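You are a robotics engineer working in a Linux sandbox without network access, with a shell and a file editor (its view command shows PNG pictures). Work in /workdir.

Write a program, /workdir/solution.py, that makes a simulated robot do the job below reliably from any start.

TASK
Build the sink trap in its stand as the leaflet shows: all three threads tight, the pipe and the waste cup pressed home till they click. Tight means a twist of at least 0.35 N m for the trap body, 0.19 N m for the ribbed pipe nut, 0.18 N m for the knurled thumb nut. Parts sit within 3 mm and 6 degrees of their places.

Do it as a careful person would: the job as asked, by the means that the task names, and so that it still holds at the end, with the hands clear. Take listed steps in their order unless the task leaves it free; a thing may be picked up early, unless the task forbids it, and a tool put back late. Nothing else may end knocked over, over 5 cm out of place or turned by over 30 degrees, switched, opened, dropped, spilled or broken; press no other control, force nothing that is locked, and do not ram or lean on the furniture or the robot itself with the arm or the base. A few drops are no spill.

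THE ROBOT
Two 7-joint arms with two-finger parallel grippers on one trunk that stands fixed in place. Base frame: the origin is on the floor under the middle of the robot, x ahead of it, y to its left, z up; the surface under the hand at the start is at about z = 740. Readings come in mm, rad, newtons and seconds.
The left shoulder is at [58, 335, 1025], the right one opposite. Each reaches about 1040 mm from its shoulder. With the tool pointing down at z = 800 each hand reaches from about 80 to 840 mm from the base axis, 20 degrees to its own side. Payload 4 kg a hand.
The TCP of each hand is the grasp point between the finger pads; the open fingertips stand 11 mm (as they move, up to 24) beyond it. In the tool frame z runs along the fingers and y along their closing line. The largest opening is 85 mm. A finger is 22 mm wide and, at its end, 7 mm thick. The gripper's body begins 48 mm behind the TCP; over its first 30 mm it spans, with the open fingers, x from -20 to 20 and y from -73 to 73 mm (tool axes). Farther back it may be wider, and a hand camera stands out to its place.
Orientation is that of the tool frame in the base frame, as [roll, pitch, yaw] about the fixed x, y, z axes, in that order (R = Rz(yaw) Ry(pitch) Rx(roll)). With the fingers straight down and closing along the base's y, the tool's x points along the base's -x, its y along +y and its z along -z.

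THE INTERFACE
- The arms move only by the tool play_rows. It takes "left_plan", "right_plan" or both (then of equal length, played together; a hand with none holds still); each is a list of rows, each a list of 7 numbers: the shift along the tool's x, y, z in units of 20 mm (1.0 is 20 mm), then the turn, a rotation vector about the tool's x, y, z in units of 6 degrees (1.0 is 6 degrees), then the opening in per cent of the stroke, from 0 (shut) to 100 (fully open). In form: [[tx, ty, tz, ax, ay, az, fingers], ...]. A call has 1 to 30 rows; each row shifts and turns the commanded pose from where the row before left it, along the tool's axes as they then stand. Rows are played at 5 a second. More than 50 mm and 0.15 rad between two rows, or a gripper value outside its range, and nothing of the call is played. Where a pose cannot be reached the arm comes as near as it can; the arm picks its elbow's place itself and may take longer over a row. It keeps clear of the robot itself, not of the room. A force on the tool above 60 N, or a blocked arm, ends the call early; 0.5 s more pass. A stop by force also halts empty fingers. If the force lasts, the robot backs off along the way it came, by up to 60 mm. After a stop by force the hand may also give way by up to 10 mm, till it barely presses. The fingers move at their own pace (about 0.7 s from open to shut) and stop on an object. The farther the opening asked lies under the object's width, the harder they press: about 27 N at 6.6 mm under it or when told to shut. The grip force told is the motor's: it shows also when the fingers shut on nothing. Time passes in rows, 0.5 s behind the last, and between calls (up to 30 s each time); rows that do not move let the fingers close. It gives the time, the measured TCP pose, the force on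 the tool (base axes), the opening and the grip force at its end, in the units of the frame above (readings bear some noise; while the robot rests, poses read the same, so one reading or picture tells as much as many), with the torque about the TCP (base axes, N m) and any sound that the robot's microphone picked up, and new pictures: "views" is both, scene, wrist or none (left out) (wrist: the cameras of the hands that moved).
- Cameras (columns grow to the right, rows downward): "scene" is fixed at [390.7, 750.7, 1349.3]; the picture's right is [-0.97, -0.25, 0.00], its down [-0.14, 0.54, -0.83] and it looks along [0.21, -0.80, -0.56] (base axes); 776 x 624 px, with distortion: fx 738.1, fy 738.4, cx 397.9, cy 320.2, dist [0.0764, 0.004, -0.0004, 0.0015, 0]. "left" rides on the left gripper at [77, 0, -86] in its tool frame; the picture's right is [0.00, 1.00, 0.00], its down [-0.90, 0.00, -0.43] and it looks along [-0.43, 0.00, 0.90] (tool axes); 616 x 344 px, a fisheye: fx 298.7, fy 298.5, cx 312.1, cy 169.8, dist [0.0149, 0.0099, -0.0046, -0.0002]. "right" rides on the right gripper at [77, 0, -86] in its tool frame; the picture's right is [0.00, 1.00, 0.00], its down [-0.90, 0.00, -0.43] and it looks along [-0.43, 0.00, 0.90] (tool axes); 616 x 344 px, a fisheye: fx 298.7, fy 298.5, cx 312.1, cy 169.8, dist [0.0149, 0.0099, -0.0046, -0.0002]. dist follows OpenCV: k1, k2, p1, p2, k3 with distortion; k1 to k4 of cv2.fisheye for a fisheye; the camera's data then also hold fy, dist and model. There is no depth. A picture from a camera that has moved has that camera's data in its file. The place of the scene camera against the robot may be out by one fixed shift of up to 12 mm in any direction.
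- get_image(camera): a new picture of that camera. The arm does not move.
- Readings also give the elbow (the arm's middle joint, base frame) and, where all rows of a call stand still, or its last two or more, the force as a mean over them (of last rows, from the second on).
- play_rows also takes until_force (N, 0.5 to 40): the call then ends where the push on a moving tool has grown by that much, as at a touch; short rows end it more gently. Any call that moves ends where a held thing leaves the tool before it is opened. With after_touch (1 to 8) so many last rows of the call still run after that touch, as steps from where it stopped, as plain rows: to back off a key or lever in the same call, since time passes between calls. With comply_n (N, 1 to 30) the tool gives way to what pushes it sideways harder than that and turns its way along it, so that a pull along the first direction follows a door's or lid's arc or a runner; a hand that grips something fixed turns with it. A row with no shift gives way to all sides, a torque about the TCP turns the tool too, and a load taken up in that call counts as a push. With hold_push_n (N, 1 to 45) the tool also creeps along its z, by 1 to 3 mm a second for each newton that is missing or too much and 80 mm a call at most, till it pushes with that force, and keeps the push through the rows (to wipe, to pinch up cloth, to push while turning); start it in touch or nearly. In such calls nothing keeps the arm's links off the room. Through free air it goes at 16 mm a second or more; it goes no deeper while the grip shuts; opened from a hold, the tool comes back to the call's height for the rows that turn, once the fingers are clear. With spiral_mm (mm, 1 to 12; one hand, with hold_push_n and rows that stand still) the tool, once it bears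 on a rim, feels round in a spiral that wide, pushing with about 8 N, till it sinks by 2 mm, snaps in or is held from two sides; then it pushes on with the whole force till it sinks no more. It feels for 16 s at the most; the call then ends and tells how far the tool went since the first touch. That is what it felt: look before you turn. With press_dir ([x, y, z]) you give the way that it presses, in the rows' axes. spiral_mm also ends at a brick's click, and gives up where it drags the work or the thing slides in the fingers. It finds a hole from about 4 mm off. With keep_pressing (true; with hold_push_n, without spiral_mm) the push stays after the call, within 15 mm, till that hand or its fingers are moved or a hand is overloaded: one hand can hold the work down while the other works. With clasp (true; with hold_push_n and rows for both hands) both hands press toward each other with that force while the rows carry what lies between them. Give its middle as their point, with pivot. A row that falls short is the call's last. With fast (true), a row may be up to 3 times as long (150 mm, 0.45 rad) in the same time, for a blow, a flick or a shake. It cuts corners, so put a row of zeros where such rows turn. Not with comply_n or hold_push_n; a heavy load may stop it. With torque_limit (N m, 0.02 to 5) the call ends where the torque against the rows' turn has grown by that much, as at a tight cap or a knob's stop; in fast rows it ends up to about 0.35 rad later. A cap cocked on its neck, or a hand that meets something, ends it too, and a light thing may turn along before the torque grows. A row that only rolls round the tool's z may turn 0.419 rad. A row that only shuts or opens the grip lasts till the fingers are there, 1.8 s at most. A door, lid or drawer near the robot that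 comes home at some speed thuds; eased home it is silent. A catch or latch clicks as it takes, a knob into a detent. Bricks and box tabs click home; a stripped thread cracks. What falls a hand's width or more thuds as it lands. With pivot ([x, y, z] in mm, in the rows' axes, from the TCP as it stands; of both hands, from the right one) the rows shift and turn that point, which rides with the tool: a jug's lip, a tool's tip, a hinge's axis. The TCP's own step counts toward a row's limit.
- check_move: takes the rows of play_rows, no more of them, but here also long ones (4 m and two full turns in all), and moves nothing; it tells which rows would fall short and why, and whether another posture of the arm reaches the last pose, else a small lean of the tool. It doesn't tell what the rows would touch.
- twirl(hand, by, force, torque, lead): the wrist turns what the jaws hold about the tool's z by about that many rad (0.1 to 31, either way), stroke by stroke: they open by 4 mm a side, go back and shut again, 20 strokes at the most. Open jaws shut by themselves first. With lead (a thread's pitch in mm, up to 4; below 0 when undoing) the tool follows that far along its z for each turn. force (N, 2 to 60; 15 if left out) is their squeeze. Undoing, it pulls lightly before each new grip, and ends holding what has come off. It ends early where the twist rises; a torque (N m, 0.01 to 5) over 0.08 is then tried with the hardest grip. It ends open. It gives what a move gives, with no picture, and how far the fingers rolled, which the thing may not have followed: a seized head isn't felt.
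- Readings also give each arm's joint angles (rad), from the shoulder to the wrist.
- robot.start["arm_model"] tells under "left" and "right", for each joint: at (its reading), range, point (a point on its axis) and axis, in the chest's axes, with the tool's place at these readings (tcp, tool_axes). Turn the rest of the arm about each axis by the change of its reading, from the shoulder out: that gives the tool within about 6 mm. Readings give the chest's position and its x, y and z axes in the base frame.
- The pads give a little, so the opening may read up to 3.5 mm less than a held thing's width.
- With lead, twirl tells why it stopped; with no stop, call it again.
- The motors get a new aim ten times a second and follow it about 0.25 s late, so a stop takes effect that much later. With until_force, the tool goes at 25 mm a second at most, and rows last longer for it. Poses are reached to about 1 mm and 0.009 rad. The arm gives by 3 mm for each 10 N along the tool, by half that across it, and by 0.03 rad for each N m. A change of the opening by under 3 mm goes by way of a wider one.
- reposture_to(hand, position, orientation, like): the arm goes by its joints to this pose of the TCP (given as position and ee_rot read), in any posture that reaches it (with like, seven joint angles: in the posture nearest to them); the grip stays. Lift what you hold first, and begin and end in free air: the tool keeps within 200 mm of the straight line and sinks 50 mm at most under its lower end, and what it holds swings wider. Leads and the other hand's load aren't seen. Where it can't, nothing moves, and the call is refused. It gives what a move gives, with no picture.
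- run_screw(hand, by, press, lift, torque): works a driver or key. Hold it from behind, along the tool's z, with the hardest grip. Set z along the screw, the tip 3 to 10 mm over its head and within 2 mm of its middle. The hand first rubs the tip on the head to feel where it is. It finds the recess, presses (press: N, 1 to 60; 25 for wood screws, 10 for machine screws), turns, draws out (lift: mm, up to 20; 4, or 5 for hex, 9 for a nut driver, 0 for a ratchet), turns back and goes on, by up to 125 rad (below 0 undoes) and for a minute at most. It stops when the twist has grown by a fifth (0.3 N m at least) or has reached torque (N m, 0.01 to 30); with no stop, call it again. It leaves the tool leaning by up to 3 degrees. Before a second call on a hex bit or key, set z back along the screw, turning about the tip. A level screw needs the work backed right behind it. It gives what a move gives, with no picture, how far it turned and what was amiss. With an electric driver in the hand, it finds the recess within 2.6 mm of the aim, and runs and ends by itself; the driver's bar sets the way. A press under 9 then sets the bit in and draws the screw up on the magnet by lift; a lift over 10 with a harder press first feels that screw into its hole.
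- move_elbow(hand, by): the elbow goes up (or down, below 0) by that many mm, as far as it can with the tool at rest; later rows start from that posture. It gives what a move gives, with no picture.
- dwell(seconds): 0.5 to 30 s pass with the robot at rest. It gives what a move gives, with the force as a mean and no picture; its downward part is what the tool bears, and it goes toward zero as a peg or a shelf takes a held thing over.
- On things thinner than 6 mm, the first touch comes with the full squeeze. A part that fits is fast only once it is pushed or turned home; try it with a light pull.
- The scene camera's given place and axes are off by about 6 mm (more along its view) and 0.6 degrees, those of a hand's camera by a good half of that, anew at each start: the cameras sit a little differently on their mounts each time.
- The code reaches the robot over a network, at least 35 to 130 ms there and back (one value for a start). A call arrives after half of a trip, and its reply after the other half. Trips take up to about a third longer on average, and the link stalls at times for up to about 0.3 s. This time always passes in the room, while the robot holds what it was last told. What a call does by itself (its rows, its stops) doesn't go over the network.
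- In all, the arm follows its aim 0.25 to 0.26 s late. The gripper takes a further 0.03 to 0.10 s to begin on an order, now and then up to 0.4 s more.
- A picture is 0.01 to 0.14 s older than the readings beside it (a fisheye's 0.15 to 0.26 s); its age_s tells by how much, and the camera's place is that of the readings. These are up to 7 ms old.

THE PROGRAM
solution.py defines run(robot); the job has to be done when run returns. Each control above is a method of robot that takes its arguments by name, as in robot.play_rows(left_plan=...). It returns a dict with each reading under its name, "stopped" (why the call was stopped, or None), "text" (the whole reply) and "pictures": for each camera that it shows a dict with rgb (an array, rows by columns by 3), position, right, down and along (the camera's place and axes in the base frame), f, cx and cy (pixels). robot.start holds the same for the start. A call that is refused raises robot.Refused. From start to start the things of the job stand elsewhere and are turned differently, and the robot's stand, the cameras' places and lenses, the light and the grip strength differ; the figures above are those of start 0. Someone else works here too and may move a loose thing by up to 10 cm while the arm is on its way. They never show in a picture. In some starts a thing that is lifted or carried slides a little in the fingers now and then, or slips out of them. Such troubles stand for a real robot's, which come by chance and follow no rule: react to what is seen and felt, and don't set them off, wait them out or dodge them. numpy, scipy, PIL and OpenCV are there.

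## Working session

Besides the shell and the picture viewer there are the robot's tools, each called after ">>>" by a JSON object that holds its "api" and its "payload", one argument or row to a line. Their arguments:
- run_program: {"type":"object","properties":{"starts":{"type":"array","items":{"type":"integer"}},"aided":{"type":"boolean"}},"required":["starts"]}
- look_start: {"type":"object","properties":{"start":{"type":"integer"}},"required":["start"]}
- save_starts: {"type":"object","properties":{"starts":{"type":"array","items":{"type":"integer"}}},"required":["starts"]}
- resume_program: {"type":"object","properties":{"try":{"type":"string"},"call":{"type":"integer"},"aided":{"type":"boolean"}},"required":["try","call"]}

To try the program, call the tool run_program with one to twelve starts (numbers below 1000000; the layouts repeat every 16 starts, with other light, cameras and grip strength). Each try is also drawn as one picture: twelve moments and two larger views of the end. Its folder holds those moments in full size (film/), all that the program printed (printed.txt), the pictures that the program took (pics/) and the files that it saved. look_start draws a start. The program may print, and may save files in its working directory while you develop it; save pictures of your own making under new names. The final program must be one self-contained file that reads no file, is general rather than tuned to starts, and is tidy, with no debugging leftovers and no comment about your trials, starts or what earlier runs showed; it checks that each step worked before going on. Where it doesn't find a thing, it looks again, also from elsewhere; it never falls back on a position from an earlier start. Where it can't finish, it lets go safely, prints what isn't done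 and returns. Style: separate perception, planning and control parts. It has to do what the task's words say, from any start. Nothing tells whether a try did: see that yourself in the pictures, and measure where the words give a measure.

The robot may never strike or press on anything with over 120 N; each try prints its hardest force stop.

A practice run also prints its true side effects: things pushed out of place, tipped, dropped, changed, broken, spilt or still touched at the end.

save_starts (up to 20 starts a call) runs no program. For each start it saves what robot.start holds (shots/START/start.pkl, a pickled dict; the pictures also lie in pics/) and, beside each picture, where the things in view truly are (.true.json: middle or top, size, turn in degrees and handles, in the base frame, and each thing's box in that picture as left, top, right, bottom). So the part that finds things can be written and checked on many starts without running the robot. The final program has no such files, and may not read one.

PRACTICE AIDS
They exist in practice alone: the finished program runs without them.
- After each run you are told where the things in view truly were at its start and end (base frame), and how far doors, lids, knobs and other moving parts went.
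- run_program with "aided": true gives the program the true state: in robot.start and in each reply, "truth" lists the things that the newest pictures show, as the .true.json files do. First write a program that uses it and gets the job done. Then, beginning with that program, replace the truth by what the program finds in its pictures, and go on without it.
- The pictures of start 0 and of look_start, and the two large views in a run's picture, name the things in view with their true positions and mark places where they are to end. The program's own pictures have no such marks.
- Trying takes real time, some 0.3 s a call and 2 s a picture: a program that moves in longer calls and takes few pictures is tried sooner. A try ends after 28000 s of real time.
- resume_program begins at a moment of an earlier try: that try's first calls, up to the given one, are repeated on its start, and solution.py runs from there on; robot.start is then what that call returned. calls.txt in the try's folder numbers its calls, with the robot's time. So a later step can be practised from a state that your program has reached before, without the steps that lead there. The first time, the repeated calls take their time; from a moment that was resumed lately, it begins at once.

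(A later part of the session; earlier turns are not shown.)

>>> {"api": "run_program", "payload": {
  "starts": [144,145,146,147,149,151,152,154,155,157,158,159]
}}

```text
start 144: the program ran to its end; ended at 1175 s after 589 calls; force stops 0; side effects: none; picture: runs/056_start144/film.png
truly, at the start (base frame, mm): trap stand middle [565.0, -65.0, 769.0], turned -33.0 degrees; trap bowl middle [773.0, 216.0, 778.0], turned 50.0 degrees; bowl seal middle [705.0, 120.0, 756.0], turned -90.0 degrees; pipe seal middle [745.0, -190.0, 757.0], turned -90.0 degrees; sink gasket middle [650.0, -310.0, 756.0], turned -90.0 degrees; steel waste flange middle [450.0, -363.0, 748.0], turned 76.0 degrees; trap body middle [698.0, 350.0, 781.0], turned -34.0 degrees; inlet pipe middle [439.0, 100.0, 755.0], turned -89.0 degrees; ribbed pipe nut middle [734.0, -337.0, 756.0], turned -82.0 degrees; waste cup middle [822.0, -306.0, 768.0], turned 94.0 degrees; knurled thumb nut middle [783.0, 1.0, 762.0], turned 110.0 degrees; green drying board middle [655.0, -40.0, 747.0], turned -90.0 degrees
truly, at the end (base frame, mm): trap stand middle [560.0, 0.0, 769.0], turned -91.0 degrees; trap bowl middle [561.0, 0.0, 798.0], turned 33.0 degrees; bowl seal middle [561.0, 0.0, 819.0], turned -126.0 degrees; steel waste flange middle [561.0, 0.0, 967.0], turned 108.0 degrees; trap body middle [561.0, -10.0, 855.0], turned -91.0 degrees; ribbed pipe nut middle [561.0, 0.0, 890.0], turned -53.0 degrees; knurled thumb nut middle [561.0, 0.0, 978.0], turned 98.0 degrees
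The trap is built.

start 145: the program ran to its end; ended at 1026 s after 529 calls; force stops 0; side effects: none; picture: runs/056_start145/film.png
truly, at the start (base frame, mm): trap stand middle [605.0, 41.0, 769.0], turned 24.0 degrees; trap bowl middle [649.0, 457.0, 778.0], turned -68.0 degrees; bowl seal middle [705.0, 220.0, 756.0], turned -90.0 degrees; pipe seal middle [745.0, -90.0, 757.0], turned -90.0 degrees; sink gasket middle [650.0, -210.0, 756.0], turned -90.0 degrees; steel waste flange middle [534.0, -130.0, 754.0], turned -126.0 degrees; trap body middle [474.0, 228.0, 777.0], turned 156.0 degrees; inlet pipe middle [740.0, 303.0, 786.0], turned -132.0 degrees; ribbed pipe nut middle [416.0, 60.0, 749.0], turned 8.0 degrees; waste cup middle [773.0, -163.0, 771.0], turned 122.0 degrees; knurled thumb nut middle [677.0, -153.0, 762.0], turned -1.0 degrees; green drying board middle [655.0, 60.0, 747.0], turned -90.0 degrees
truly, at the end (base frame, mm): trap stand middle [546.0, 16.0, 769.0], turned 90.0 degrees; trap bowl middle [546.0, 16.0, 798.0], turned -156.0 degrees; bowl seal middle [546.0, 16.0, 819.0], turned -149.0 degrees; pipe seal middle [546.0, 16.0, 892.0], turned -10.0 degrees; sink gasket middle [547.0, 16.0, 970.0], turned -58.0 degrees; steel waste flange middle [547.0, 16.0, 967.0], turned -126.0 degrees; trap body middle [546.0, 26.0, 855.0], turned 90.0 degrees; inlet pipe middle [546.0, 16.0, 904.0], turned -167.0 degrees; ribbed pipe nut middle [546.0, 16.0, 890.0], turned -6.0 degrees; waste cup middle [546.0, 16.0, 951.0], turned 137.0 degrees; knurled thumb nut middle [546.0, 16.0, 978.0], turned 0.0 degrees
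The trap is built.

start 146: the program ran to its end; ended at 1108 s after 579 calls; force stops 0; side effects: none; picture: runs/056_start146/film.png
truly, at the start (base frame, mm): trap stand middle [459.0, -188.0, 766.0], turned 70.0 degrees; trap bowl middle [484.0, 186.0, 775.0], turned 117.0 degrees; bowl seal middle [705.0, 170.0, 756.0], turned -90.0 degrees; pipe seal middle [745.0, -140.0, 757.0], turned -90.0 degrees; sink gasket middle [650.0, -260.0, 756.0], turned -90.0 degrees; steel waste flange middle [792.0, -329.0, 754.0], turned 7.0 degrees; trap body middle [693.0, 287.0, 781.0], turned 179.0 degrees; inlet pipe middle [771.0, 134.0, 786.0], turned 50.0 degrees; ribbed pipe nut middle [669.0, -160.0, 756.0], turned 93.0 degrees; waste cup middle [693.0, -358.0, 771.0], turned -171.0 degrees; knurled thumb nut middle [778.0, -201.0, 762.0], turned 53.0 degrees; green drying board middle [655.0, 10.0, 747.0], turned -90.0 degrees
truly, at the end (base frame, mm): trap stand middle [547.0, 2.0, 769.0], turned 90.0 degrees; trap bowl middle [547.0, 3.0, 798.0], turned 51.0 degrees; bowl seal middle [547.0, 2.0, 819.0], turned -157.0 degrees; pipe seal middle [547.0, 3.0, 892.0], turned -9.0 degrees; sink gasket middle [547.0, 3.0, 970.0], turned -56.0 degrees; steel waste flange middle [546.0, 3.0, 967.0], turned 39.0 degrees; trap body middle [547.0, 13.0, 855.0], turned 90.0 degrees; inlet pipe middle [547.0, 3.0, 904.0], turned 35.0 degrees; ribbed pipe nut middle [547.0, 3.0, 890.0], turned 93.0 degrees; waste cup middle [547.0, 3.0, 951.0], turned -169.0 degrees; knurled thumb nut middle [547.0, 3.0, 978.0], turned 58.0 degrees
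The trap is built.

start 147: the program ran to its end; ended at 1104 s after 563 calls; force stops 0; side effects: none; picture: runs/056_start147/film.png
truly, at the start (base frame, mm): trap stand middle [729.0, -98.0, 769.0], turned 64.0 degrees; trap bowl middle [512.0, 8.0, 778.0], turned -11.0 degrees; bowl seal middle [705.0, 70.0, 756.0], turned -90.0 degrees; pipe seal middle [745.0, -240.0, 757.0], turned -90.0 degrees; sink gasket middle [650.0, -360.0, 756.0], turned -90.0 degrees; steel waste flange middle [522.0, -88.0, 754.0], turned 153.0 degrees; trap body middle [531.0, 230.0, 781.0], turned -29.0 degrees; inlet pipe middle [624.0, 151.0, 786.0], turned -46.0 degrees; ribbed pipe nut middle [618.0, 75.0, 756.0], turned 80.0 degrees; waste cup middle [792.0, -435.0, 771.0], turned -132.0 degrees; knurled thumb nut middle [708.0, -429.0, 762.0], turned 36.0 degrees; green drying board middle [655.0, -90.0, 747.0], turned -90.0 degrees
truly, at the end (base frame, mm): trap stand middle [394.0, -1.0, 762.0], turned 89.0 degrees; trap bowl middle [394.0, -1.0, 791.0], turned 7.0 degrees; bowl seal middle [394.0, -1.0, 812.0], turned -146.0 degrees; pipe seal middle [394.0, -1.0, 885.0], turned -45.0 degrees; steel waste flange middle [394.0, -1.0, 960.0], turned 171.0 degrees; trap body middle [394.0, -11.0, 848.0], turned -91.0 degrees; inlet pipe middle [394.0, -1.0, 897.0], turned -77.0 degrees; ribbed pipe nut middle [394.0, -1.0, 883.0], turned 44.0 degrees; waste cup middle [394.0, -1.0, 944.0], turned -85.0 degrees; linen tray middle [620.0, 640.0, 754.0], turned -90.0 degrees
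The trap is built.

start 149: the program ran to its end; ended at 1105 s after 589 calls; force stops 0; side effects: none; picture: runs/056_start149/film.png
truly, at the start (base frame, mm): trap stand middle [655.0, -40.0, 769.0], turned -90.0 degrees; trap bowl middle [776.0, -82.0, 778.0], turned 4.0 degrees; bowl seal middle [705.0, 120.0, 756.0], turned -90.0 degrees; pipe seal middle [745.0, -190.0, 757.0], turned -90.0 degrees; sink gasket middle [650.0, -310.0, 756.0], turned -90.0 degrees; steel waste flange middle [382.0, -124.0, 748.0], turned -56.0 degrees; trap body middle [536.0, 277.0, 781.0], turned -100.0 degrees; inlet pipe middle [702.0, 201.0, 786.0], turned -158.0 degrees; ribbed pipe nut middle [594.0, -190.0, 756.0], turned 18.0 degrees; waste cup middle [754.0, -395.0, 771.0], turned -102.0 degrees; knurled thumb nut middle [534.0, -15.0, 762.0], turned -167.0 degrees; green drying board middle [655.0, -40.0, 747.0], turned -90.0 degrees
truly, at the end (base frame, mm): trap stand middle [426.0, 43.0, 762.0], turned -90.0 degrees; trap bowl middle [426.0, 43.0, 791.0], turned 94.0 degrees; bowl seal middle [426.0, 43.0, 812.0], turned -60.0 degrees; sink gasket middle [426.0, 43.0, 963.0], turned -43.0 degrees; steel waste flange middle [425.0, 43.0, 960.0], turned -39.0 degrees; trap body middle [426.0, 33.0, 848.0], turned -90.0 degrees; inlet pipe middle [426.0, 43.0, 897.0], turned 172.0 degrees; ribbed pipe nut middle [426.0, 43.0, 883.0], turned -26.0 degrees; waste cup middle [426.0, 43.0, 944.0], turned -56.0 degrees; knurled thumb nut middle [426.0, 43.0, 971.0], turned 167.0 degrees
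The trap is built.

start 151: the program ran to its end; ended at 1143 s after 595 calls; force stops 0; side effects: none; picture: runs/056_start151/film.png
truly, at the start (base frame, mm): trap stand middle [640.0, -32.0, 769.0], turned 178.0 degrees; trap bowl middle [771.0, 318.0, 778.0], turned 145.0 degrees; bowl seal middle [705.0, 120.0, 756.0], turned -90.0 degrees; pipe seal middle [745.0, -190.0, 757.0], turned -90.0 degrees; sink gasket middle [650.0, -310.0, 756.0], turned -90.0 degrees; steel waste flange middle [766.0, -369.0, 754.0], turned 118.0 degrees; trap body middle [478.0, 16.0, 778.0], turned -88.0 degrees; inlet pipe middle [505.0, 259.0, 786.0], turned -21.0 degrees; ribbed pipe nut middle [576.0, -178.0, 756.0], turned -101.0 degrees; waste cup middle [786.0, -81.0, 771.0], turned -24.0 degrees; knurled thumb nut middle [832.0, -283.0, 753.0], turned 83.0 degrees; green drying board middle [655.0, -40.0, 747.0], turned -90.0 degrees
truly, at the end (base frame, mm): trap stand middle [428.0, -121.0, 762.0], turned -90.0 degrees; trap bowl middle [429.0, -121.0, 791.0], turned 103.0 degrees; bowl seal middle [428.0, -121.0, 812.0], turned -138.0 degrees; pipe seal middle [429.0, -121.0, 885.0], turned -10.0 degrees; sink gasket middle [429.0, -121.0, 963.0], turned -55.0 degrees; steel waste flange middle [429.0, -121.0, 960.0], turned 153.0 degrees; trap body middle [429.0, -131.0, 848.0], turned -90.0 degrees; inlet pipe middle [429.0, -121.0, 897.0], turned -48.0 degrees; ribbed pipe nut middle [429.0, -121.0, 883.0], turned -156.0 degrees; waste cup middle [429.0, -121.0, 944.0], turned -1.0 degrees; knurled thumb nut middle [429.0, -121.0, 971.0], turned -93.0 degrees
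The trap is built.

start 152: the program ran to its end; ended at 1270 s after 696 calls; force stops 0; side effects: none; picture: runs/056_start152/film.png
truly, at the start (base frame, mm): trap stand middle [608.0, 34.0, 769.0], turned -95.0 degrees; trap bowl middle [768.0, -50.0, 778.0], turned -131.0 degrees; bowl seal middle [705.0, 170.0, 756.0], turned -90.0 degrees; pipe seal middle [745.0, -140.0, 757.0], turned -90.0 degrees; sink gasket middle [650.0, -260.0, 756.0], turned -90.0 degrees; steel waste flange middle [566.0, -354.0, 754.0], turned -167.0 degrees; trap body middle [466.0, 109.0, 776.0], turned 172.0 degrees; inlet pipe middle [447.0, 249.0, 755.0], turned 88.0 degrees; ribbed pipe nut middle [374.0, -43.0, 749.0], turned -57.0 degrees; waste cup middle [786.0, -338.0, 771.0], turned 90.0 degrees; knurled thumb nut middle [796.0, -126.0, 762.0], turned 13.0 degrees; green drying board middle [655.0, 10.0, 747.0], turned -90.0 degrees
truly, at the end (base frame, mm): trap stand middle [589.0, 0.0, 769.0], turned -90.0 degrees; trap bowl middle [590.0, 1.0, 798.0], turned 151.0 degrees; bowl seal middle [590.0, 1.0, 819.0], turned 176.0 degrees; sink gasket middle [591.0, 0.0, 970.0], turned -60.0 degrees; steel waste flange middle [590.0, 1.0, 967.0], turned -139.0 degrees; trap body middle [590.0, 11.0, 855.0], turned 89.0 degrees; inlet pipe middle [590.0, 1.0, 904.0], turned 166.0 degrees; ribbed pipe nut middle [590.0, 1.0, 890.0], turned -128.0 degrees; waste cup middle [590.0, 1.0, 951.0], turned 120.0 degrees; knurled thumb nut middle [590.0, 1.0, 978.0], turned -155.0 degrees
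While trying to put on the thumb nut: the thumb nut left the fingers.
The trap is built.

start 154: the program ran to its end; ended at 1035 s after 507 calls; force stops 0; side effects: none; picture: runs/056_start154/film.png
truly, at the start (base frame, mm): trap stand middle [653.0, 26.0, 769.0], turned 91.0 degrees; trap bowl middle [546.0, 242.0, 778.0], turned -179.0 degrees; bowl seal middle [705.0, 220.0, 756.0], turned -90.0 degrees; pipe seal middle [745.0, -90.0, 757.0], turned -90.0 degrees; sink gasket middle [650.0, -210.0, 756.0], turned -90.0 degrees; steel waste flange middle [737.0, -251.0, 754.0], turned -72.0 degrees; trap body middle [495.0, 124.0, 781.0], turned -176.0 degrees; inlet pipe middle [390.0, 202.0, 779.0], turned 89.0 degrees; ribbed pipe nut middle [496.0, -176.0, 756.0], turned -69.0 degrees; waste cup middle [778.0, 40.0, 771.0], turned -128.0 degrees; knurled thumb nut middle [445.0, -3.0, 756.0], turned 139.0 degrees; green drying board middle [655.0, 60.0, 747.0], turned -90.0 degrees
truly, at the end (base frame, mm): trap stand middle [575.0, -2.0, 769.0], turned 90.0 degrees; trap bowl middle [576.0, -2.0, 798.0], turned 92.0 degrees; bowl seal middle [576.0, -2.0, 819.0], turned 164.0 degrees; sink gasket middle [576.0, -2.0, 970.0], turned -62.0 degrees; steel waste flange middle [577.0, -2.0, 967.0], turned -43.0 degrees; trap body middle [576.0, 9.0, 855.0], turned 90.0 degrees; inlet pipe middle [576.0, -2.0, 904.0], turned 74.0 degrees; ribbed pipe nut middle [576.0, -2.0, 890.0], turned -130.0 degrees; waste cup middle [576.0, -2.0, 951.0], turned -129.0 degrees; knurled thumb nut middle [576.0, -2.0, 978.0], turned 111.0 degrees
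The trap is built.

start 155: the program ran to its end; ended at 1012 s after 515 calls; force stops 0; side effects: none; picture: runs/056_start155/film.png
truly, at the start (base frame, mm): trap stand middle [526.0, 17.0, 769.0], turned -110.0 degrees; trap bowl middle [570.0, 227.0, 778.0], turned -16.0 degrees; bowl seal middle [655.0, 170.0, 756.0], turned -90.0 degrees; pipe seal middle [695.0, -140.0, 757.0], turned -90.0 degrees; sink gasket middle [600.0, -260.0, 756.0], turned -90.0 degrees; steel waste flange middle [461.0, -322.0, 754.0], turned -159.0 degrees; trap body middle [622.0, 380.0, 781.0], turned -116.0 degrees; inlet pipe middle [705.0, 92.0, 786.0], turned -175.0 degrees; ribbed pipe nut middle [763.0, -271.0, 756.0], turned -30.0 degrees; waste cup middle [606.0, -356.0, 771.0], turned -157.0 degrees; knurled thumb nut middle [659.0, -203.0, 762.0], turned 101.0 degrees; green drying board middle [605.0, 10.0, 747.0], turned -90.0 degrees
truly, at the end (base frame, mm): trap stand middle [527.0, 17.0, 769.0], turned -110.0 degrees; trap bowl middle [528.0, 17.0, 798.0], turned 85.0 degrees; bowl seal middle [528.0, 17.0, 819.0], turned -70.0 degrees; pipe seal middle [528.0, 17.0, 892.0], turned -43.0 degrees; sink gasket middle [527.0, 17.0, 970.0], turned -63.0 degrees; steel waste flange middle [528.0, 17.0, 967.0], turned -130.0 degrees; trap body middle [524.0, 8.0, 855.0], turned -111.0 degrees; inlet pipe middle [528.0, 17.0, 904.0], turned 170.0 degrees; waste cup middle [528.0, 17.0, 951.0], turned 173.0 degrees; knurled thumb nut middle [528.0, 17.0, 978.0], turned 104.0 degrees
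The trap is built.

start 157: the program ran to its end; ended at 1141 s after 614 calls; force stops 0; side effects: none; picture: runs/056_start157/film.png
truly, at the start (base frame, mm): trap stand middle [527.0, 66.0, 769.0], turned 1.0 degrees; trap bowl middle [355.0, 122.0, 771.0], turned 161.0 degrees; bowl seal middle [655.0, 170.0, 756.0], turned -90.0 degrees; pipe seal middle [695.0, -140.0, 757.0], turned -90.0 degrees; sink gasket middle [600.0, -260.0, 756.0], turned -90.0 degrees; steel waste flange middle [701.0, -261.0, 754.0], turned -85.0 degrees; trap body middle [544.0, 224.0, 781.0], turned 86.0 degrees; inlet pipe middle [614.0, 351.0, 786.0], turned -24.0 degrees; ribbed pipe nut middle [605.0, -111.0, 756.0], turned 156.0 degrees; waste cup middle [424.0, -75.0, 764.0], turned 34.0 degrees; knurled thumb nut middle [392.0, -197.0, 755.0], turned -59.0 degrees; green drying board middle [605.0, 10.0, 747.0], turned -90.0 degrees
truly, at the end (base frame, mm): trap stand middle [528.0, 67.0, 769.0], turned 1.0 degrees; trap bowl middle [527.0, 67.0, 798.0], turned 112.0 degrees; bowl seal middle [527.0, 67.0, 819.0], turned -171.0 degrees; pipe seal middle [528.0, 67.0, 892.0], turned -66.0 degrees; sink gasket middle [527.0, 67.0, 970.0], turned -44.0 degrees; steel waste flange middle [527.0, 67.0, 967.0], turned -40.0 degrees; trap body middle [538.0, 68.0, 855.0], turned 3.0 degrees; inlet pipe middle [527.0, 67.0, 904.0], turned -52.0 degrees; ribbed pipe nut middle [527.0, 67.0, 890.0], turned 116.0 degrees; waste cup middle [527.0, 67.0, 951.0], turned -26.0 degrees; knurled thumb nut middle [527.0, 67.0, 978.0], turned 25.0 degrees
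The trap is built.

start 158: the program ran to its end; ended at 1164 s after 608 calls; force stops 0; side effects: none; picture: runs/056_start158/film.png
truly, at the start (base frame, mm): trap stand middle [637.0, -10.0, 769.0], turned -70.0 degrees; trap bowl middle [492.0, 228.0, 778.0], turned -117.0 degrees; bowl seal middle [655.0, 170.0, 756.0], turned -90.0 degrees; pipe seal middle [695.0, -140.0, 757.0], turned -90.0 degrees; sink gasket middle [600.0, -260.0, 756.0], turned -90.0 degrees; steel waste flange middle [756.0, -259.0, 754.0], turned -99.0 degrees; trap body middle [667.0, 331.0, 781.0], turned -108.0 degrees; inlet pipe middle [742.0, 167.0, 786.0], turned -89.0 degrees; ribbed pipe nut middle [384.0, 13.0, 749.0], turned 30.0 degrees; waste cup middle [622.0, -347.0, 771.0], turned -46.0 degrees; knurled thumb nut middle [394.0, 96.0, 755.0], turned -122.0 degrees; green drying board middle [605.0, 10.0, 747.0], turned -90.0 degrees; sink trap leaflet middle [876.0, 6.0, 873.0], turned -89.0 degrees
truly, at the end (base frame, mm): trap stand middle [530.0, 0.0, 769.0], turned -91.0 degrees; trap bowl middle [531.0, 1.0, 798.0], turned -81.0 degrees; bowl seal middle [531.0, 0.0, 819.0], turned -72.0 degrees; sink gasket middle [531.0, 0.0, 970.0], turned -56.0 degrees; steel waste flange middle [531.0, 0.0, 967.0], turned -66.0 degrees; trap body middle [531.0, -10.0, 855.0], turned -91.0 degrees; inlet pipe middle [531.0, 1.0, 904.0], turned -105.0 degrees; ribbed pipe nut middle [531.0, 1.0, 890.0], turned 0.0 degrees; waste cup middle [531.0, 1.0, 951.0], turned -71.0 degrees; knurled thumb nut middle [531.0, 1.0, 978.0], turned -135.0 degrees
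The trap is built.

start 159: the program ran to its end; ended at 1127 s after 600 calls; force stops 0; side effects: none; picture: runs/056_start159/film.png
truly, at the start (base frame, mm): trap stand middle [605.0, -40.0, 769.0], turned -90.0 degrees; trap bowl middle [436.0, -116.0, 776.0], turned -113.0 degrees; bowl seal middle [655.0, 120.0, 756.0], turned -90.0 degrees; pipe seal middle [695.0, -190.0, 757.0], turned -90.0 degrees; sink gasket middle [600.0, -310.0, 756.0], turned -90.0 degrees; steel waste flange middle [487.0, -233.0, 754.0], turned 119.0 degrees; trap body middle [692.0, 322.0, 781.0], turned -4.0 degrees; inlet pipe middle [500.0, 192.0, 786.0], turned -94.0 degrees; ribbed pipe nut middle [597.0, -158.0, 756.0], turned -84.0 degrees; waste cup middle [729.0, -281.0, 771.0], turned 146.0 degrees; knurled thumb nut middle [391.0, 124.0, 756.0], turned -60.0 degrees; green drying board middle [605.0, -40.0, 747.0], turned -90.0 degrees
truly, at the end (base frame, mm): trap stand middle [531.0, -2.0, 769.0], turned -90.0 degrees; trap bowl middle [532.0, -2.0, 798.0], turned -149.0 degrees; bowl seal middle [531.0, -2.0, 819.0], turned -154.0 degrees; pipe seal middle [532.0, -2.0, 892.0], turned -62.0 degrees; sink gasket middle [532.0, -2.0, 970.0], turned -56.0 degrees; steel waste flange middle [531.0, -1.0, 967.0], turned 134.0 degrees; trap body middle [532.0, -12.0, 855.0], turned -90.0 degrees; inlet pipe middle [532.0, -2.0, 904.0], turned -125.0 degrees; ribbed pipe nut middle [532.0, -2.0, 890.0], turned -101.0 degrees; waste cup middle [532.0, -2.0, 951.0], turned 134.0 degrees; knurled thumb nut middle [532.0, -2.0, 978.0], turned -98.0 degrees; linen tray middle [570.0, 690.0, 754.0], turned -90.0 degrees
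While trying to put on the trap body: the trap body left the fingers.
The trap is built.
```

```bash
cd /workdir; ls runs/056_start147 runs/056_start147/film; ls runs/056_start147/pics | tail -5; tail -12 runs/056_start147/calls.txt | cut -c1-250; grep -n torque_limit runs/056_start147/calls.txt | head -3 | cut -c1-400
```

```text
runs/056_start147:
calls.txt
film
film.png
pics
printed.txt
solution.py

runs/056_start147/film:
00_0s.png
01_70s.png
02_98s.png
03_137s.png
04_195s.png
05_274s.png
06_344s.png
07_480s.png
08_665s.png
09_868s.png
10_963s.png
11_1104s.png
595_right.png
605_right.json
605_right.png
607_right.json
607_right.png
552 1085.1 s get_image
553 1089.3 s play_rows
554 1089.4 s get_image
555 1090.8 s play_rows
556 1091.8 s play_rows
557 1092.8 s play_rows
558 1093.8 s play_rows
559 1094.8 s play_rows
560 1095.8 s play_rows
561 1100.8 s play_rows
562 1101.6 s play_rows
563 1104.5 s play_rows
```

View /workdir/runs/056_start147/film.png

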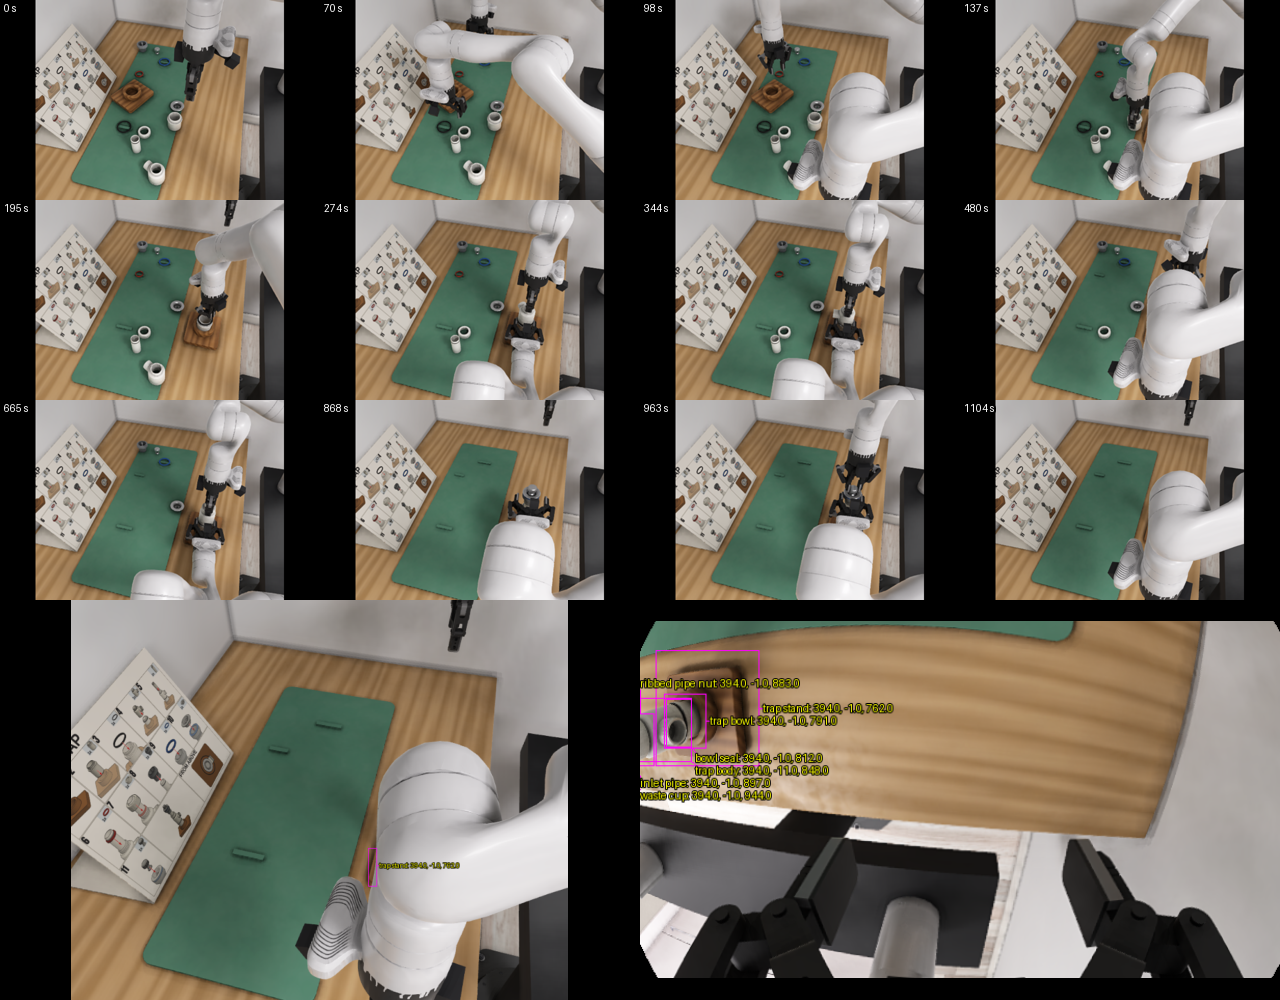

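```bash
cd /workdir; cat > w/x3.py <<'EOF'
import sys,glob,cv2,numpy as np,re
runs=sorted(glob.glob('/workdir/runs/%s_start*'%sys.argv[1]))
tiles=[]
for r in runs:
    ps=sorted(glob.glob(r+'/pics/*_right.png'),key=lambda p:int(re.search(r'(\d+)_right',p).group(1)))
    a=cv2.imread(ps[-3])[:,158:458]; b=cv2.imread(ps[-1])[:,218:398]
    im=np.ascontiguousarray(np.hstack([a,b])); cv2.putText(im,r.split('start')[1],(4,18),0,.6,(0,255,255),2); tiles.append(im)
while len(tiles)%3: tiles.append(tiles[0]*0)
cv2.imwrite('/workdir/w/x3.png',np.vstack([np.hstack(tiles[i:i+3]) for i in range(0,len(tiles),3)]))
EOF
python w/x3.py 056; cat runs/056_start*/printed.txt | sort | uniq -c
```

```text
     12 The trap is built.
      1 While trying to put on the thumb nut: the thumb nut left the fingers.
      1 While trying to put on the trap body: the trap body left the fingers.
```

View /workdir/w/x3.png

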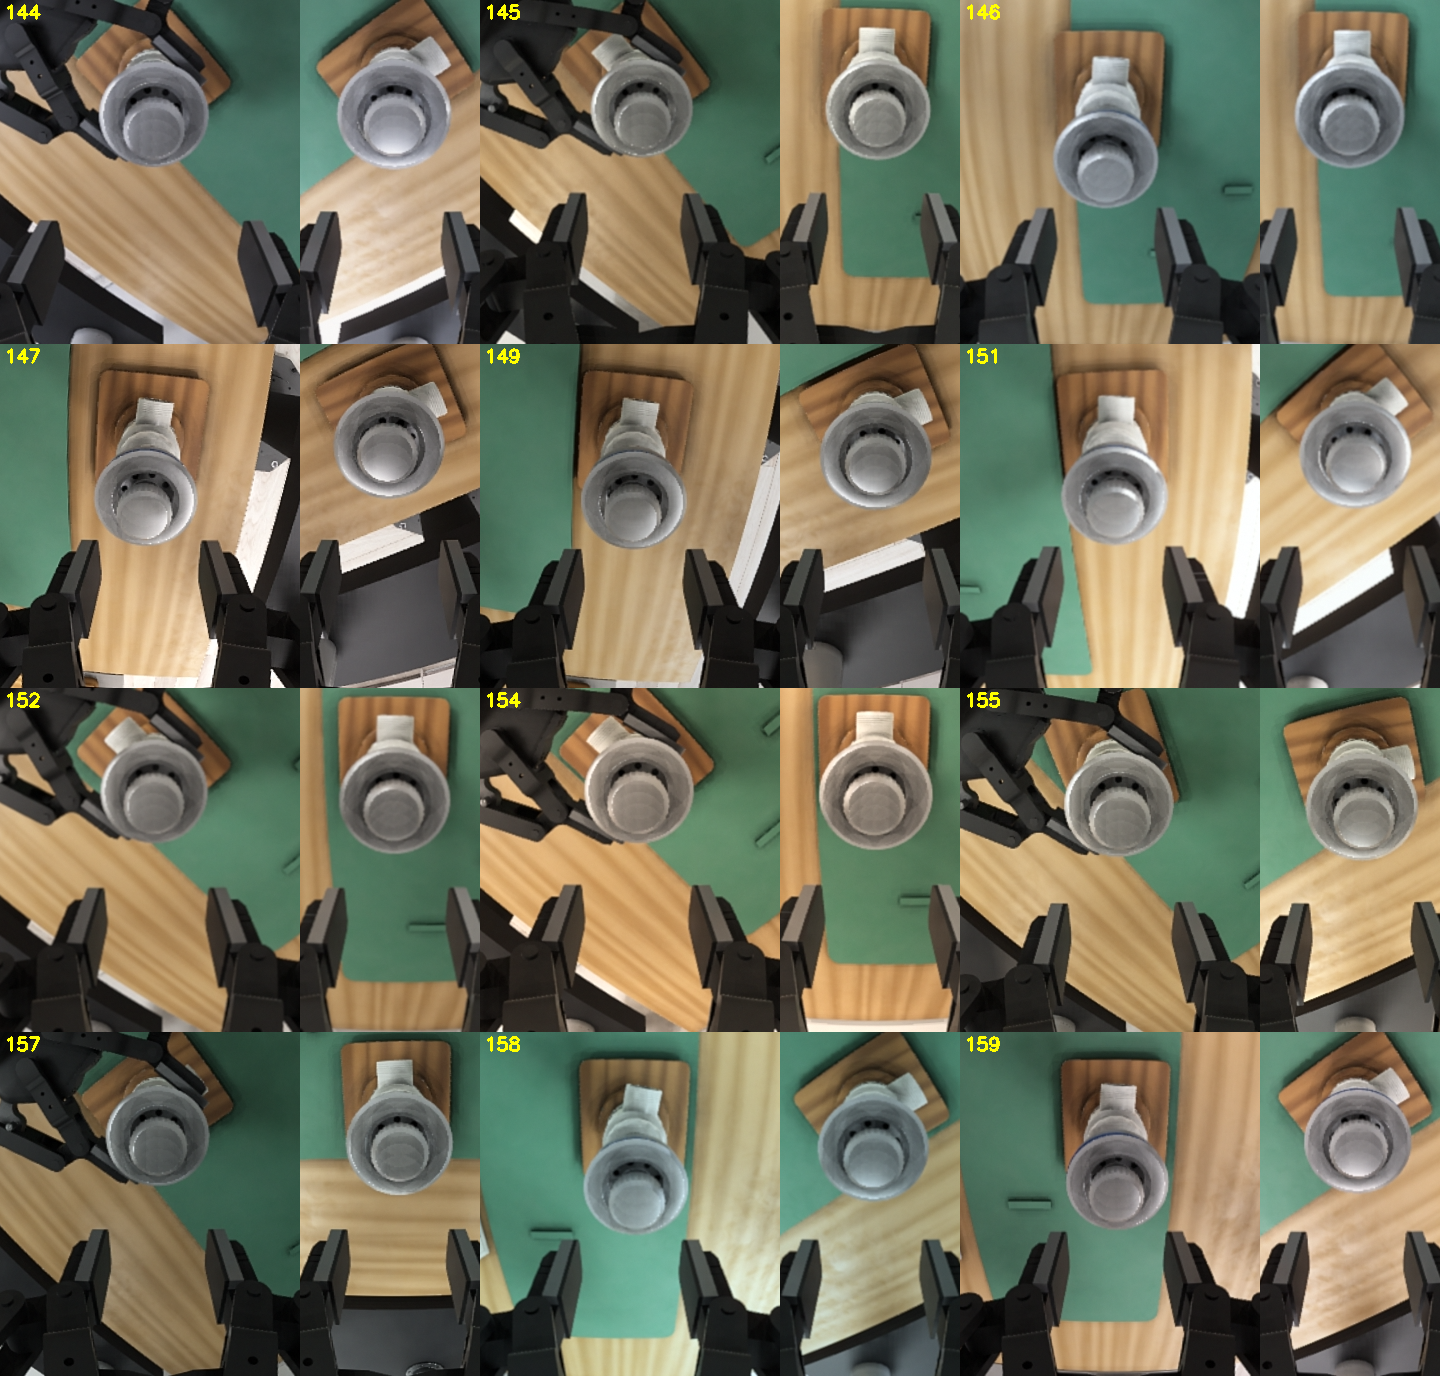

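```bash
cd /workdir; for r in runs/055_start*; do echo -n "$(basename $r): "; grep "stroke" $r/trace.txt | grep "/90 True\|/[0-9]* True" | sed -E 's/.*stroke ([0-9]+\/[0-9]+) True dz [-0-9.]+ \[[^]]*\] \[([^]]*)\].*/\1[\2]/' | tr '\n' ' '; echo; done; grep -h -o "heard[^']*" runs/055_start*/trace.txt | sed -E 's/[0-9.]+//g' | sort | uniq -c | sort -rn | head; grep -n "#" solution.py | grep -v "^[0-9]*:# ---" | head
```

```text
055_start128: 47/90[-0.  -0.1 -0.1] 43/90[ 0.   0.1 -0.2] 77/90[ 0.  -0.  -0.1] 
055_start129: 46/90[ 0.   0.  -0.1] 43/90[-0.1  0.1 -0.2] 78/90[ 0.1  0.1 -0.1] 
055_start130: 67/90[-0.  -0.  -0.1] 77/90[ 0.  -0.  -0.2] 89/90[-0.  -0.  -0.2] 
055_start131: 70/90[-0.1  0.1 -0.5] 69/90[-0.  0. -0.] 76/90[-0.  -0.1 -0.1] 
055_start132: 58/90[-0.1  0.2 -0.3] 57/90[ 0.   0.  -0.2] 80/90[ 0.  -0.1 -0.1] 
055_start134: 48/90[-0.  -0.1 -0.3] 77/90[-0.1  0.1 -0. ] 77/90[ 0.  -0.  -0.1] 
055_start135: 45/90[ 0.1  0.  -0.3] 45/90[ 0.1 -0.1 -0.2] 75/90[-0.1  0.1 -0.2] 
055_start136: 68/90[ 0.1 -0.1 -0.1] 89/90[ 0. -0.  0.] 54/90[-0.1  0.1 -0.1] 
055_start137: 46/90[ 0.  -0.1 -0.3] 44/90[ 0.2  0.  -0.2] 76/90[-0.   0.  -0.1] 
055_start138: 63/90[-0.  -0.  -0.2] 
055_start141: 46/90[-0.1  0.2 -0.1] 43/90[ 0.  -0.1 -0.2] 77/90[ 0.2 -0.  -0.1] 
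055_start142: 46/90[ 0.   0.  -0.1] 61/90[-0. -0. -0.] 75/90[-0.1  0.  -0.2] 
    899 heard
     26 heard: snap
      3 heard: pop
      1 heard: thud
```

```bash
cd /workdir; cat src/g_plan.py | grep -v '#dev$' | sed -n 326,640p
```

```text
# ---------------------------------------------------------------- planning: grasps and places to set down

@dataclass(frozen=True)
class Grasp:
    """`slant` is the angle between the fingers and the part's axis; `opening` is that before the grip."""
    arm: Arm
    part: Part
    pose: Pose
    hold: Place
    slant: float
    opening: float
    grip: Grip


def closing_lines(place):
    if 50 < place.tilt < 130:
        level = unit(np.cross(place.axis, UP))
        return [side * turn(place.axis * roll) @ level for side in (1, -1) for roll in signed(0, 10, 20)]
    lines = heading(np.arange(0, 360, 15))
    return unit(lines - np.outer(lines @ place.axis, place.axis))


@cache
def gripped_band(part, grip):
    """The points of a part's axis, near the grip, at which it is as wide as the grip."""
    axis = UP * (grip.height + np.arange(-12, 12.1, 0.5))[:, None]
    return axis[np.abs(part.distance(Place(UP * 0), axis + (0, grip.aside + grip.width / 2, 0))) < 1.6]


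def pad_cover(part, grip, hold):
    """What share of the gripped band lies on the pads."""
    across, _, along = from_frame(hold, gripped_band(part, grip)).T
    return 1.0 if part.is_seal else np.mean((np.abs(across) < 9.5) & (along < finger_reach(grip.width) - 1))


def grasps(arm, part, place, slants):
    """All grasps of the part that the arm reaches, each with a first cost."""
    grips = LYING_GRIPS.get(part, [GRIPS[part]]) if place.tilt > 60 else [GRIPS[part]]
    shorts = (0, 1.7, 2.4) if part.is_seal else (0, 2.5) if place.tilt < 50 else (0, 2.5, 5)
    floor = part.lowest(place)
    for grip, line, slant in itertools.product(grips, closing_lines(place), slants):
        along = turn(line * slant) @ -place.axis
        across = np.cross(line, along)
        tips = place.at(grip.height) + line * grip.aside + along * grip.depth
        plain = arm.pose_at(tips - along * finger_reach(grip.width), np.array([across, line, along]).T)
        if angle_between(along, -UP) > 56 or not all(
                arm.reaches(pose) for pose in (plain, plain.backed(50), arm.drawn_in(plain.backed(110)))):
            continue
        low = abs(across[2]) > 0.25 and tips[2] - 11 * abs(across[2]) < floor + 2
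        base_cost = awkwardness(arm, plain) + detour(arm, plain) + 15 * grips.index(grip)
        for short, shift in itertools.product(shorts, (0, 3, 6, 9) if low else (0,)):
            pose = plain.backed(short).moved(across * np.sign(across[2]) * shift)
            hold = relative_to(pose, place)
            cover = pad_cover(part, grip, hold)
            for opening in grip.openings if cover > 0.45 else ():
                cost = base_cost + 3 * short + shift + 30 * (1 - cover) + 6 * (opening < grip.openings[0])
                yield cost, Grasp(arm, part, pose, hold, abs(slant), opening, grip)


def grasp_penalty(world, grasp):
    arm, part, pose = grasp.arm, grasp.part, grasp.pose
    tips = min(world.headroom(from_frame(pose, hand_points(round(w)))) for w in (grasp.grip.width, grasp.opening))
    if tips < (-0.4 if part.is_seal else 1.2):
        return None
    own = part.distance(world.places[part], from_frame(pose, hand_points(round(grasp.opening)))).min()
    gap = min(world.clearance(arm, pose.backed(back), grasp.opening, [part], ground=False) for back in (0, 25, 55))
    crowded = crowding(gap, least=1 if part.is_seal else 2)
    if own < 1.5 or crowded is None:
        return None
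    return crowded + 40 * sum(effort(pose, failed) < 130 for failed in world.failed_grasps)


def placing_turns(hold, tilt, yaws):
    """Orientations of the hand in which the held part stands at that tilt."""
    now = FINGERS_DOWN @ hold.axis
    wanted = min((turn([0, sign * tilt, 0]) @ UP for sign in (1, -1)), key=lambda axis: -axis @ now)
    return [turn(UP * yaw) @ swing(now, wanted) @ FINGERS_DOWN for yaw in yaws]


def pose_for(arm, hold, R, foot):
    return arm.pose_at(foot - R @ hold.p, R)


def plan_building(world, arm, part, hold):
    """The pose in which the arm holds the part on its seat."""
    def penalty(pose):
        rise = world.top() + 30 - world.seat(part).p[2]
        if not (arm.reaches(pose) and arm.reaches(pose.moved(UP * rise))):
            return None
        return crowding(min(world.clearance(arm, pose.moved(UP * up), GRIPS[part].openings[0], world.built)
                            for up in (8, rise)))

    poses = [pose_for(arm, hold, R, world.seat(part).p) for R in placing_turns(hold, 0, range(0, 360, 15))]
    return cheapest([(abs(arm.twist(pose) - 180) / 10 + detour(arm, pose), pose) for pose in poses], penalty)


def laying_pose(world, arm, seal, dip, slack):
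    """Near the hand's pose: the held seal round its tube, and the fingertips just over the rim.

    The seal's free side dips by so many degrees, and it is off the trap's axis to that side by the slack.
    """
    now = carried_by(arm.pose, arm.hold)
    inner_tip = np.array([(x, 8.5 * np.sign(arm.hold.p[1]), finger_reach(arm.opening)) for x in (-9, 9)])
    free_side = heading(bearing(seal.middle(now) - from_frame(arm.pose, inner_tip.mean(0))))
    R = swing(now.axis, UP + free_side * np.tan(np.radians(dip))) @ arm.pose.R
    pose = Pose.of(world.seat(seal).p + free_side * slack - R @ seal.middle(arm.hold), R, arm.pose.yaw)
    return pose.moved(UP * (world.rim(seal) + 0.3 - from_frame(pose, inner_tip)[:, 2].min()))


def plan_direct_grasp(world, part, accept):
    """A grasp with which the part can go straight onto the trap."""
    place = world.places[part]
    if place.tilt > 50:
        return None
    options = [(cost + 2 * grasp.slant, grasp)
               for arm in world.arms for cost, grasp in grasps(arm, part, place, signed(0, 3, 6, 9, 13, 18))]
    return cheapest(options, lambda grasp: grasp_penalty(world, grasp),
                    lambda grasp: plan_building(world, grasp.arm, part, grasp.hold) and accept(grasp.arm, grasp.pose))


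def plan_moving_grasp(world, part, accept):
    """A grasp with which the part can be set down better: upright, or from upside down at least lying."""
    place = world.places[part]
    slants = signed(0, 3, 6, 10, 15, 20, 26, 32, 38, 45, 52, 70, 80, 90, 100, 110, 128, 135, 142)
    options = []
    for arm in world.arms:
        for cost, grasp in grasps(arm, part, place, slants):
            if grasp.slant < 55:
                options.append((cost + 0.7 * grasp.slant, grasp))
            elif place.tilt > 50:
                options.append((cost + 200, grasp))

    def can_set_down(grasp):
        return accept(grasp.arm, grasp.pose) and plan_setting_down(world, grasp, accept)

    return cheapest(options, lambda grasp: grasp_penalty(world, grasp), can_set_down)


def free_spots(world, arm, part):
    """Flat spots with room around them, within easy reach and out of the way of the building."""
    room, spots = world.room, table_grid((310, -380), (680, 400), 20.0, 800).reshape(-1, 3)
    around = room.ground(spots[:, None] + heading(np.arange(0, 360, 20)) * (part.span + 8))
    good = (np.ptp(around, axis=1) == 0) & (around[:, 0] == room.ground(spots)) & room.on_table(spots, 80)
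    good &= ~in_the_way(world.site, spots, part.span + 25)
    good &= np.abs(np.linalg.norm((spots - arm.shoulder)[:, :2], axis=1) - 500) < 170
    gaps = np.min([np.linalg.norm((spots - other.middle(place))[:, :2], axis=1) - other.span
                   for other, place in world.others(part)], 0) - part.span
    now = arm.pose.p if arm.part else world.places[part].p
    costs = np.linalg.norm((spots - now)[:, :2], axis=1) / 40 + np.maximum(70 - gaps, 0) / 2
    return sorted(zip(costs[good & (gaps > 20)], spots[good & (gaps > 20)]), key=lambda pair: pair[0])[:12]


def landing_tilt(grasp, drop):
    """The tilt at which a held part is down, but for that drop, before the fingers are.

    That is upright, lying or about to fall flat.
    """
    slant, skin = angle_between(grasp.hold.axis, -UP), from_frame(grasp.hold, grasp.part.skin)
    for tilt in (0,) if slant < 62 else range(LYING.get(grasp.part, 90), 104, 12):
        up = placing_turns(grasp.hold, tilt, [0])[0][2]
        if slant - tilt < 62 and (hand_points(round(grasp.grip.width)) @ up).min() + drop > (skin @ up).min() + 1:
            return tilt
    return None


def can_be_stood_up(world, part, place):
    """Whether a hand could take a part that lies there from near enough to its top."""
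    later = copy(world)
    later.places = {**world.places, part: place}
    return any(grasp_penalty(later, grasp) is not None
               for arm in world.arms for _, grasp in grasps(arm, part, place, signed(38, 45)))


def plan_setting_down(world, grasp, accept, drop=0):
    """The pose in which the held part is down on a free spot, but for that drop; the stand goes to the site."""
    arm, part, hold = grasp.arm, grasp.part, grasp.hold
    drop += 5 * part.is_seal
    tilt = landing_tilt(grasp, drop)
    if tilt is None:
        return None
    if part is STAND:
        now = bearing(placing_turns(hold, 0, [0])[0] @ hold.R[:, 0])
        spots, yaws = [(0, world.site.p)], (90 - now, 270 - now)
    else:
        spots, yaws = free_spots(world, arm, part), range(0, 360, 30)
    options = []
    for (cost, spot), R in itertools.product(spots, placing_turns(hold, tilt, yaws)):
        place = world.room.rest(part, R @ hold.R, spot)
        pose = pose_for(arm, hold, R, place.p + UP * drop)
        if arm.reaches(pose) and arm.reaches(pose.moved(UP * 50)):
            in_line = abs(place.axis @ arm.outward(spot))
            options.append((cost + awkwardness(arm, pose) + detour(arm, pose) + 15 * in_line, pose))

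    def penalty(pose):
        if world.headroom(from_frame(pose, hand_points(round(grasp.grip.width)))) < 0.5:
            return None
        opening = grasp.grip.openings[0]
        return crowding(min(world.clearance(arm, pose.backed(back), opening, [part], ground=False) for back in (0, 50)))

    def leads_on(pose):
        return tilt == 0 or can_be_stood_up(world, part, world.room.settled(part, carried_by(pose, hold)))

    return cheapest(options, penalty, lambda pose: leads_on(pose) and accept(arm, pose))


def plan_lowering(world, arm):
    """The pose, fingers down over a free spot, in which the held part or else the hand is just on the ground."""
    points = np.vstack([hand_points(round(arm.opening)), from_frame(arm.hold, arm.part.skin)])
    for _, spot in free_spots(world, arm, arm.part):
        pose = arm.above(spot, np.clip(arm.twist(arm.pose), 60, 300))
        pose = pose.moved(UP * (1 - world.headroom(from_frame(pose, points))))
        if arm.reaches(pose) and world.clearance(arm, pose, 85, ground=False) > 2:
            return pose
    return None


def hemming_in(world, part):
    """The loose parts that lie close to this one: the nearest first, but the flat seals last."""
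    skin = from_frame(world.places[part], part.skin)
    gaps = {other: other.distance(place, skin).min() for other, place in world.others(part, STAND, *world.built)}
    return sorted((other for other in gaps if gaps[other] < 40), key=lambda other: (other.is_seal, gaps[other]))


def centred(hold, grasp):
    """A part's place in the hand once the fingers have pushed it to their middle."""
    height = grasp.grip.height
    return Place(hold.p + (0, (grasp.hold.at(height) - hold.at(height))[1], 0), grasp.hold.R)


# ---------------------------------------------------------------- planning: where to look from

SURVEYS = [[(650, 130, 1025, 170, 22), (650, 330, 1025, 170, 22), (450, 330, 1050, 45, 0), (430, 120, 1050, 5, 0)],
           [(400, 130, 1030, 150, 0), (700, 150, 1030, 195, 32), (605, 400, 1010, 195, 22), (380, 380, 1020, 230, 0),
            (385, 165, 1035, 30, 0)]]


def viewing_pose(world, arm, target, twist, height, ahead=0, aside=0):
    """A free pose over the target, which then lies so far towards the camera and to its side."""
    pose = arm.above(target + UP * height, twist)
    pose = arm.drawn_in(pose.moved(-pose.R @ [ahead, aside, 0]))
    while world.clearance(arm, pose, 85, now=True) < 14 and pose.p[2] < 1090:
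        pose = arm.drawn_in(pose.moved(UP * 15))
    return pose


def calibration_poses(world, arm, target):
    return [viewing_pose(world, arm, target, *spec) for spec in
            [(290, 110, 0, 30), (235, 60, 50, -30), (180, 30), (180, 55, 55), (125, 110, -10, -30), (70, 45)]]


def searching_poses(world, arm, target):
    twist = np.clip(arm.twist(arm.pose), 90, 270)
    return [viewing_pose(world, arm, target, twist + more, 150, -25) for more in (-45, 45)]


def inspecting_pose(world, arm):
    top = np.array([*world.places[world.built[-1]].p[:2], world.top()])
    return viewing_pose(world, arm, top, np.clip(arm.twist(arm.pose), 110, 250), 48, 35)


def closing_along(arm, point, line):
    """The hand upright at the point, turned no more than it takes to close along that bearing."""
    poses = [Pose(np.array(point, float), line + 90 + 180 * k) for k in range(-4, 4)]
    return min((pose for pose in poses if 45 <= arm.twist(pose) <= 310), key=lambda pose: abs(pose.yaw - arm.pose.yaw))


def outlet_pose(world, arm):
    """Over the trap, with the camera on the outlet's side as far as the wrist allows."""
    body = world.places[BODY]
    twist = np.clip(arm.twist(arm.pose_at(body.p, turn(UP * (body.yaw + 180)) @ FINGERS_DOWN)), 50, 310)
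    return viewing_pose(world, arm, np.array([*body.p[:2], world.top()]), twist, 48, 10)


# ---------------------------------------------------------------- planning: the site

def in_the_way(site, points, radius):
    """Whether things there would hinder the work at the site or the hand that holds it from the side."""
    back, aside, _ = np.moveaxis(into_frame(site, points), -1, 0)
    return (np.hypot(back, aside) < 100 + radius) | (np.hypot(back - np.clip(back, 0, 330), aside) < 68 + radius)


def plan_site(world):
    """Where to build: level, in reach of both hands and with few parts to clear away.

    The site's x axis points to the side from which the left hand holds the trap. Returns it and those parts.
    """
    room, stand, options = world.room, world.places[STAND], []
    spots = table_grid((380, -120), (610, 121), 15.0, 0).reshape(-1, 3)
    tried = [room.rest(STAND, turn(UP * 90), spot) for spot in spots]
    for place in tried + ([stand] if stand.tilt < 1 else []):
        under = room.ground(from_frame(place, table_grid((-80, -70), (81, 71), 5.0, 0)))
        if under.max() > place.p[2] + 1 or under[7:-7, 5:-5].min() < place.p[2] - 1 or under.max() == room.RIB_Z:
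            continue
        if not all(arm.reaches(arm.above(place.at(320))) for arm in world.arms):
            continue
        gaps = {part: STAND.distance(place, from_frame(where, part.skin)).min() for part, where in world.others(STAND)}
        if any(gaps[part] < 25 for part in gaps if part.is_seal):
            continue
        for side in (95, 105, 115, 125):
            site = Place(place.p, turn(UP * side))
            if all(world.left.reaches(holding_pose(site, part).backed(back), 10)
                   for part in (BOWL, CUP) for back in (0, 80)):
                blocking = [part for part, where in world.others(STAND) if not part.is_seal and (
                    gaps[part] < 18 or part not in (BOWL, BODY) and in_the_way(site, part.middle(where), part.span))]
                cost = 100 * len(blocking) + np.hypot(place.p[0] - 530, place.p[1]) / 2 + abs(side - 110) / 2
                options.append((cost + (0 if place is stand else 70), site, blocking))
    if not options:
        raise Trouble("there is no room to build")
    return min(options, key=lambda option: option[0])[1:]


def holding_pose(site, part):
    """The left hand lying on its side, camera on top, round the bowl's collar or the cup's."""
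    pitch, height, short = (82, 62, 6) if part is BOWL else (88, 206, 8)
    return Pose(site.at(height), site.yaw, tuple(-site.R[:2, 0] * pitch)).backed(short)
```

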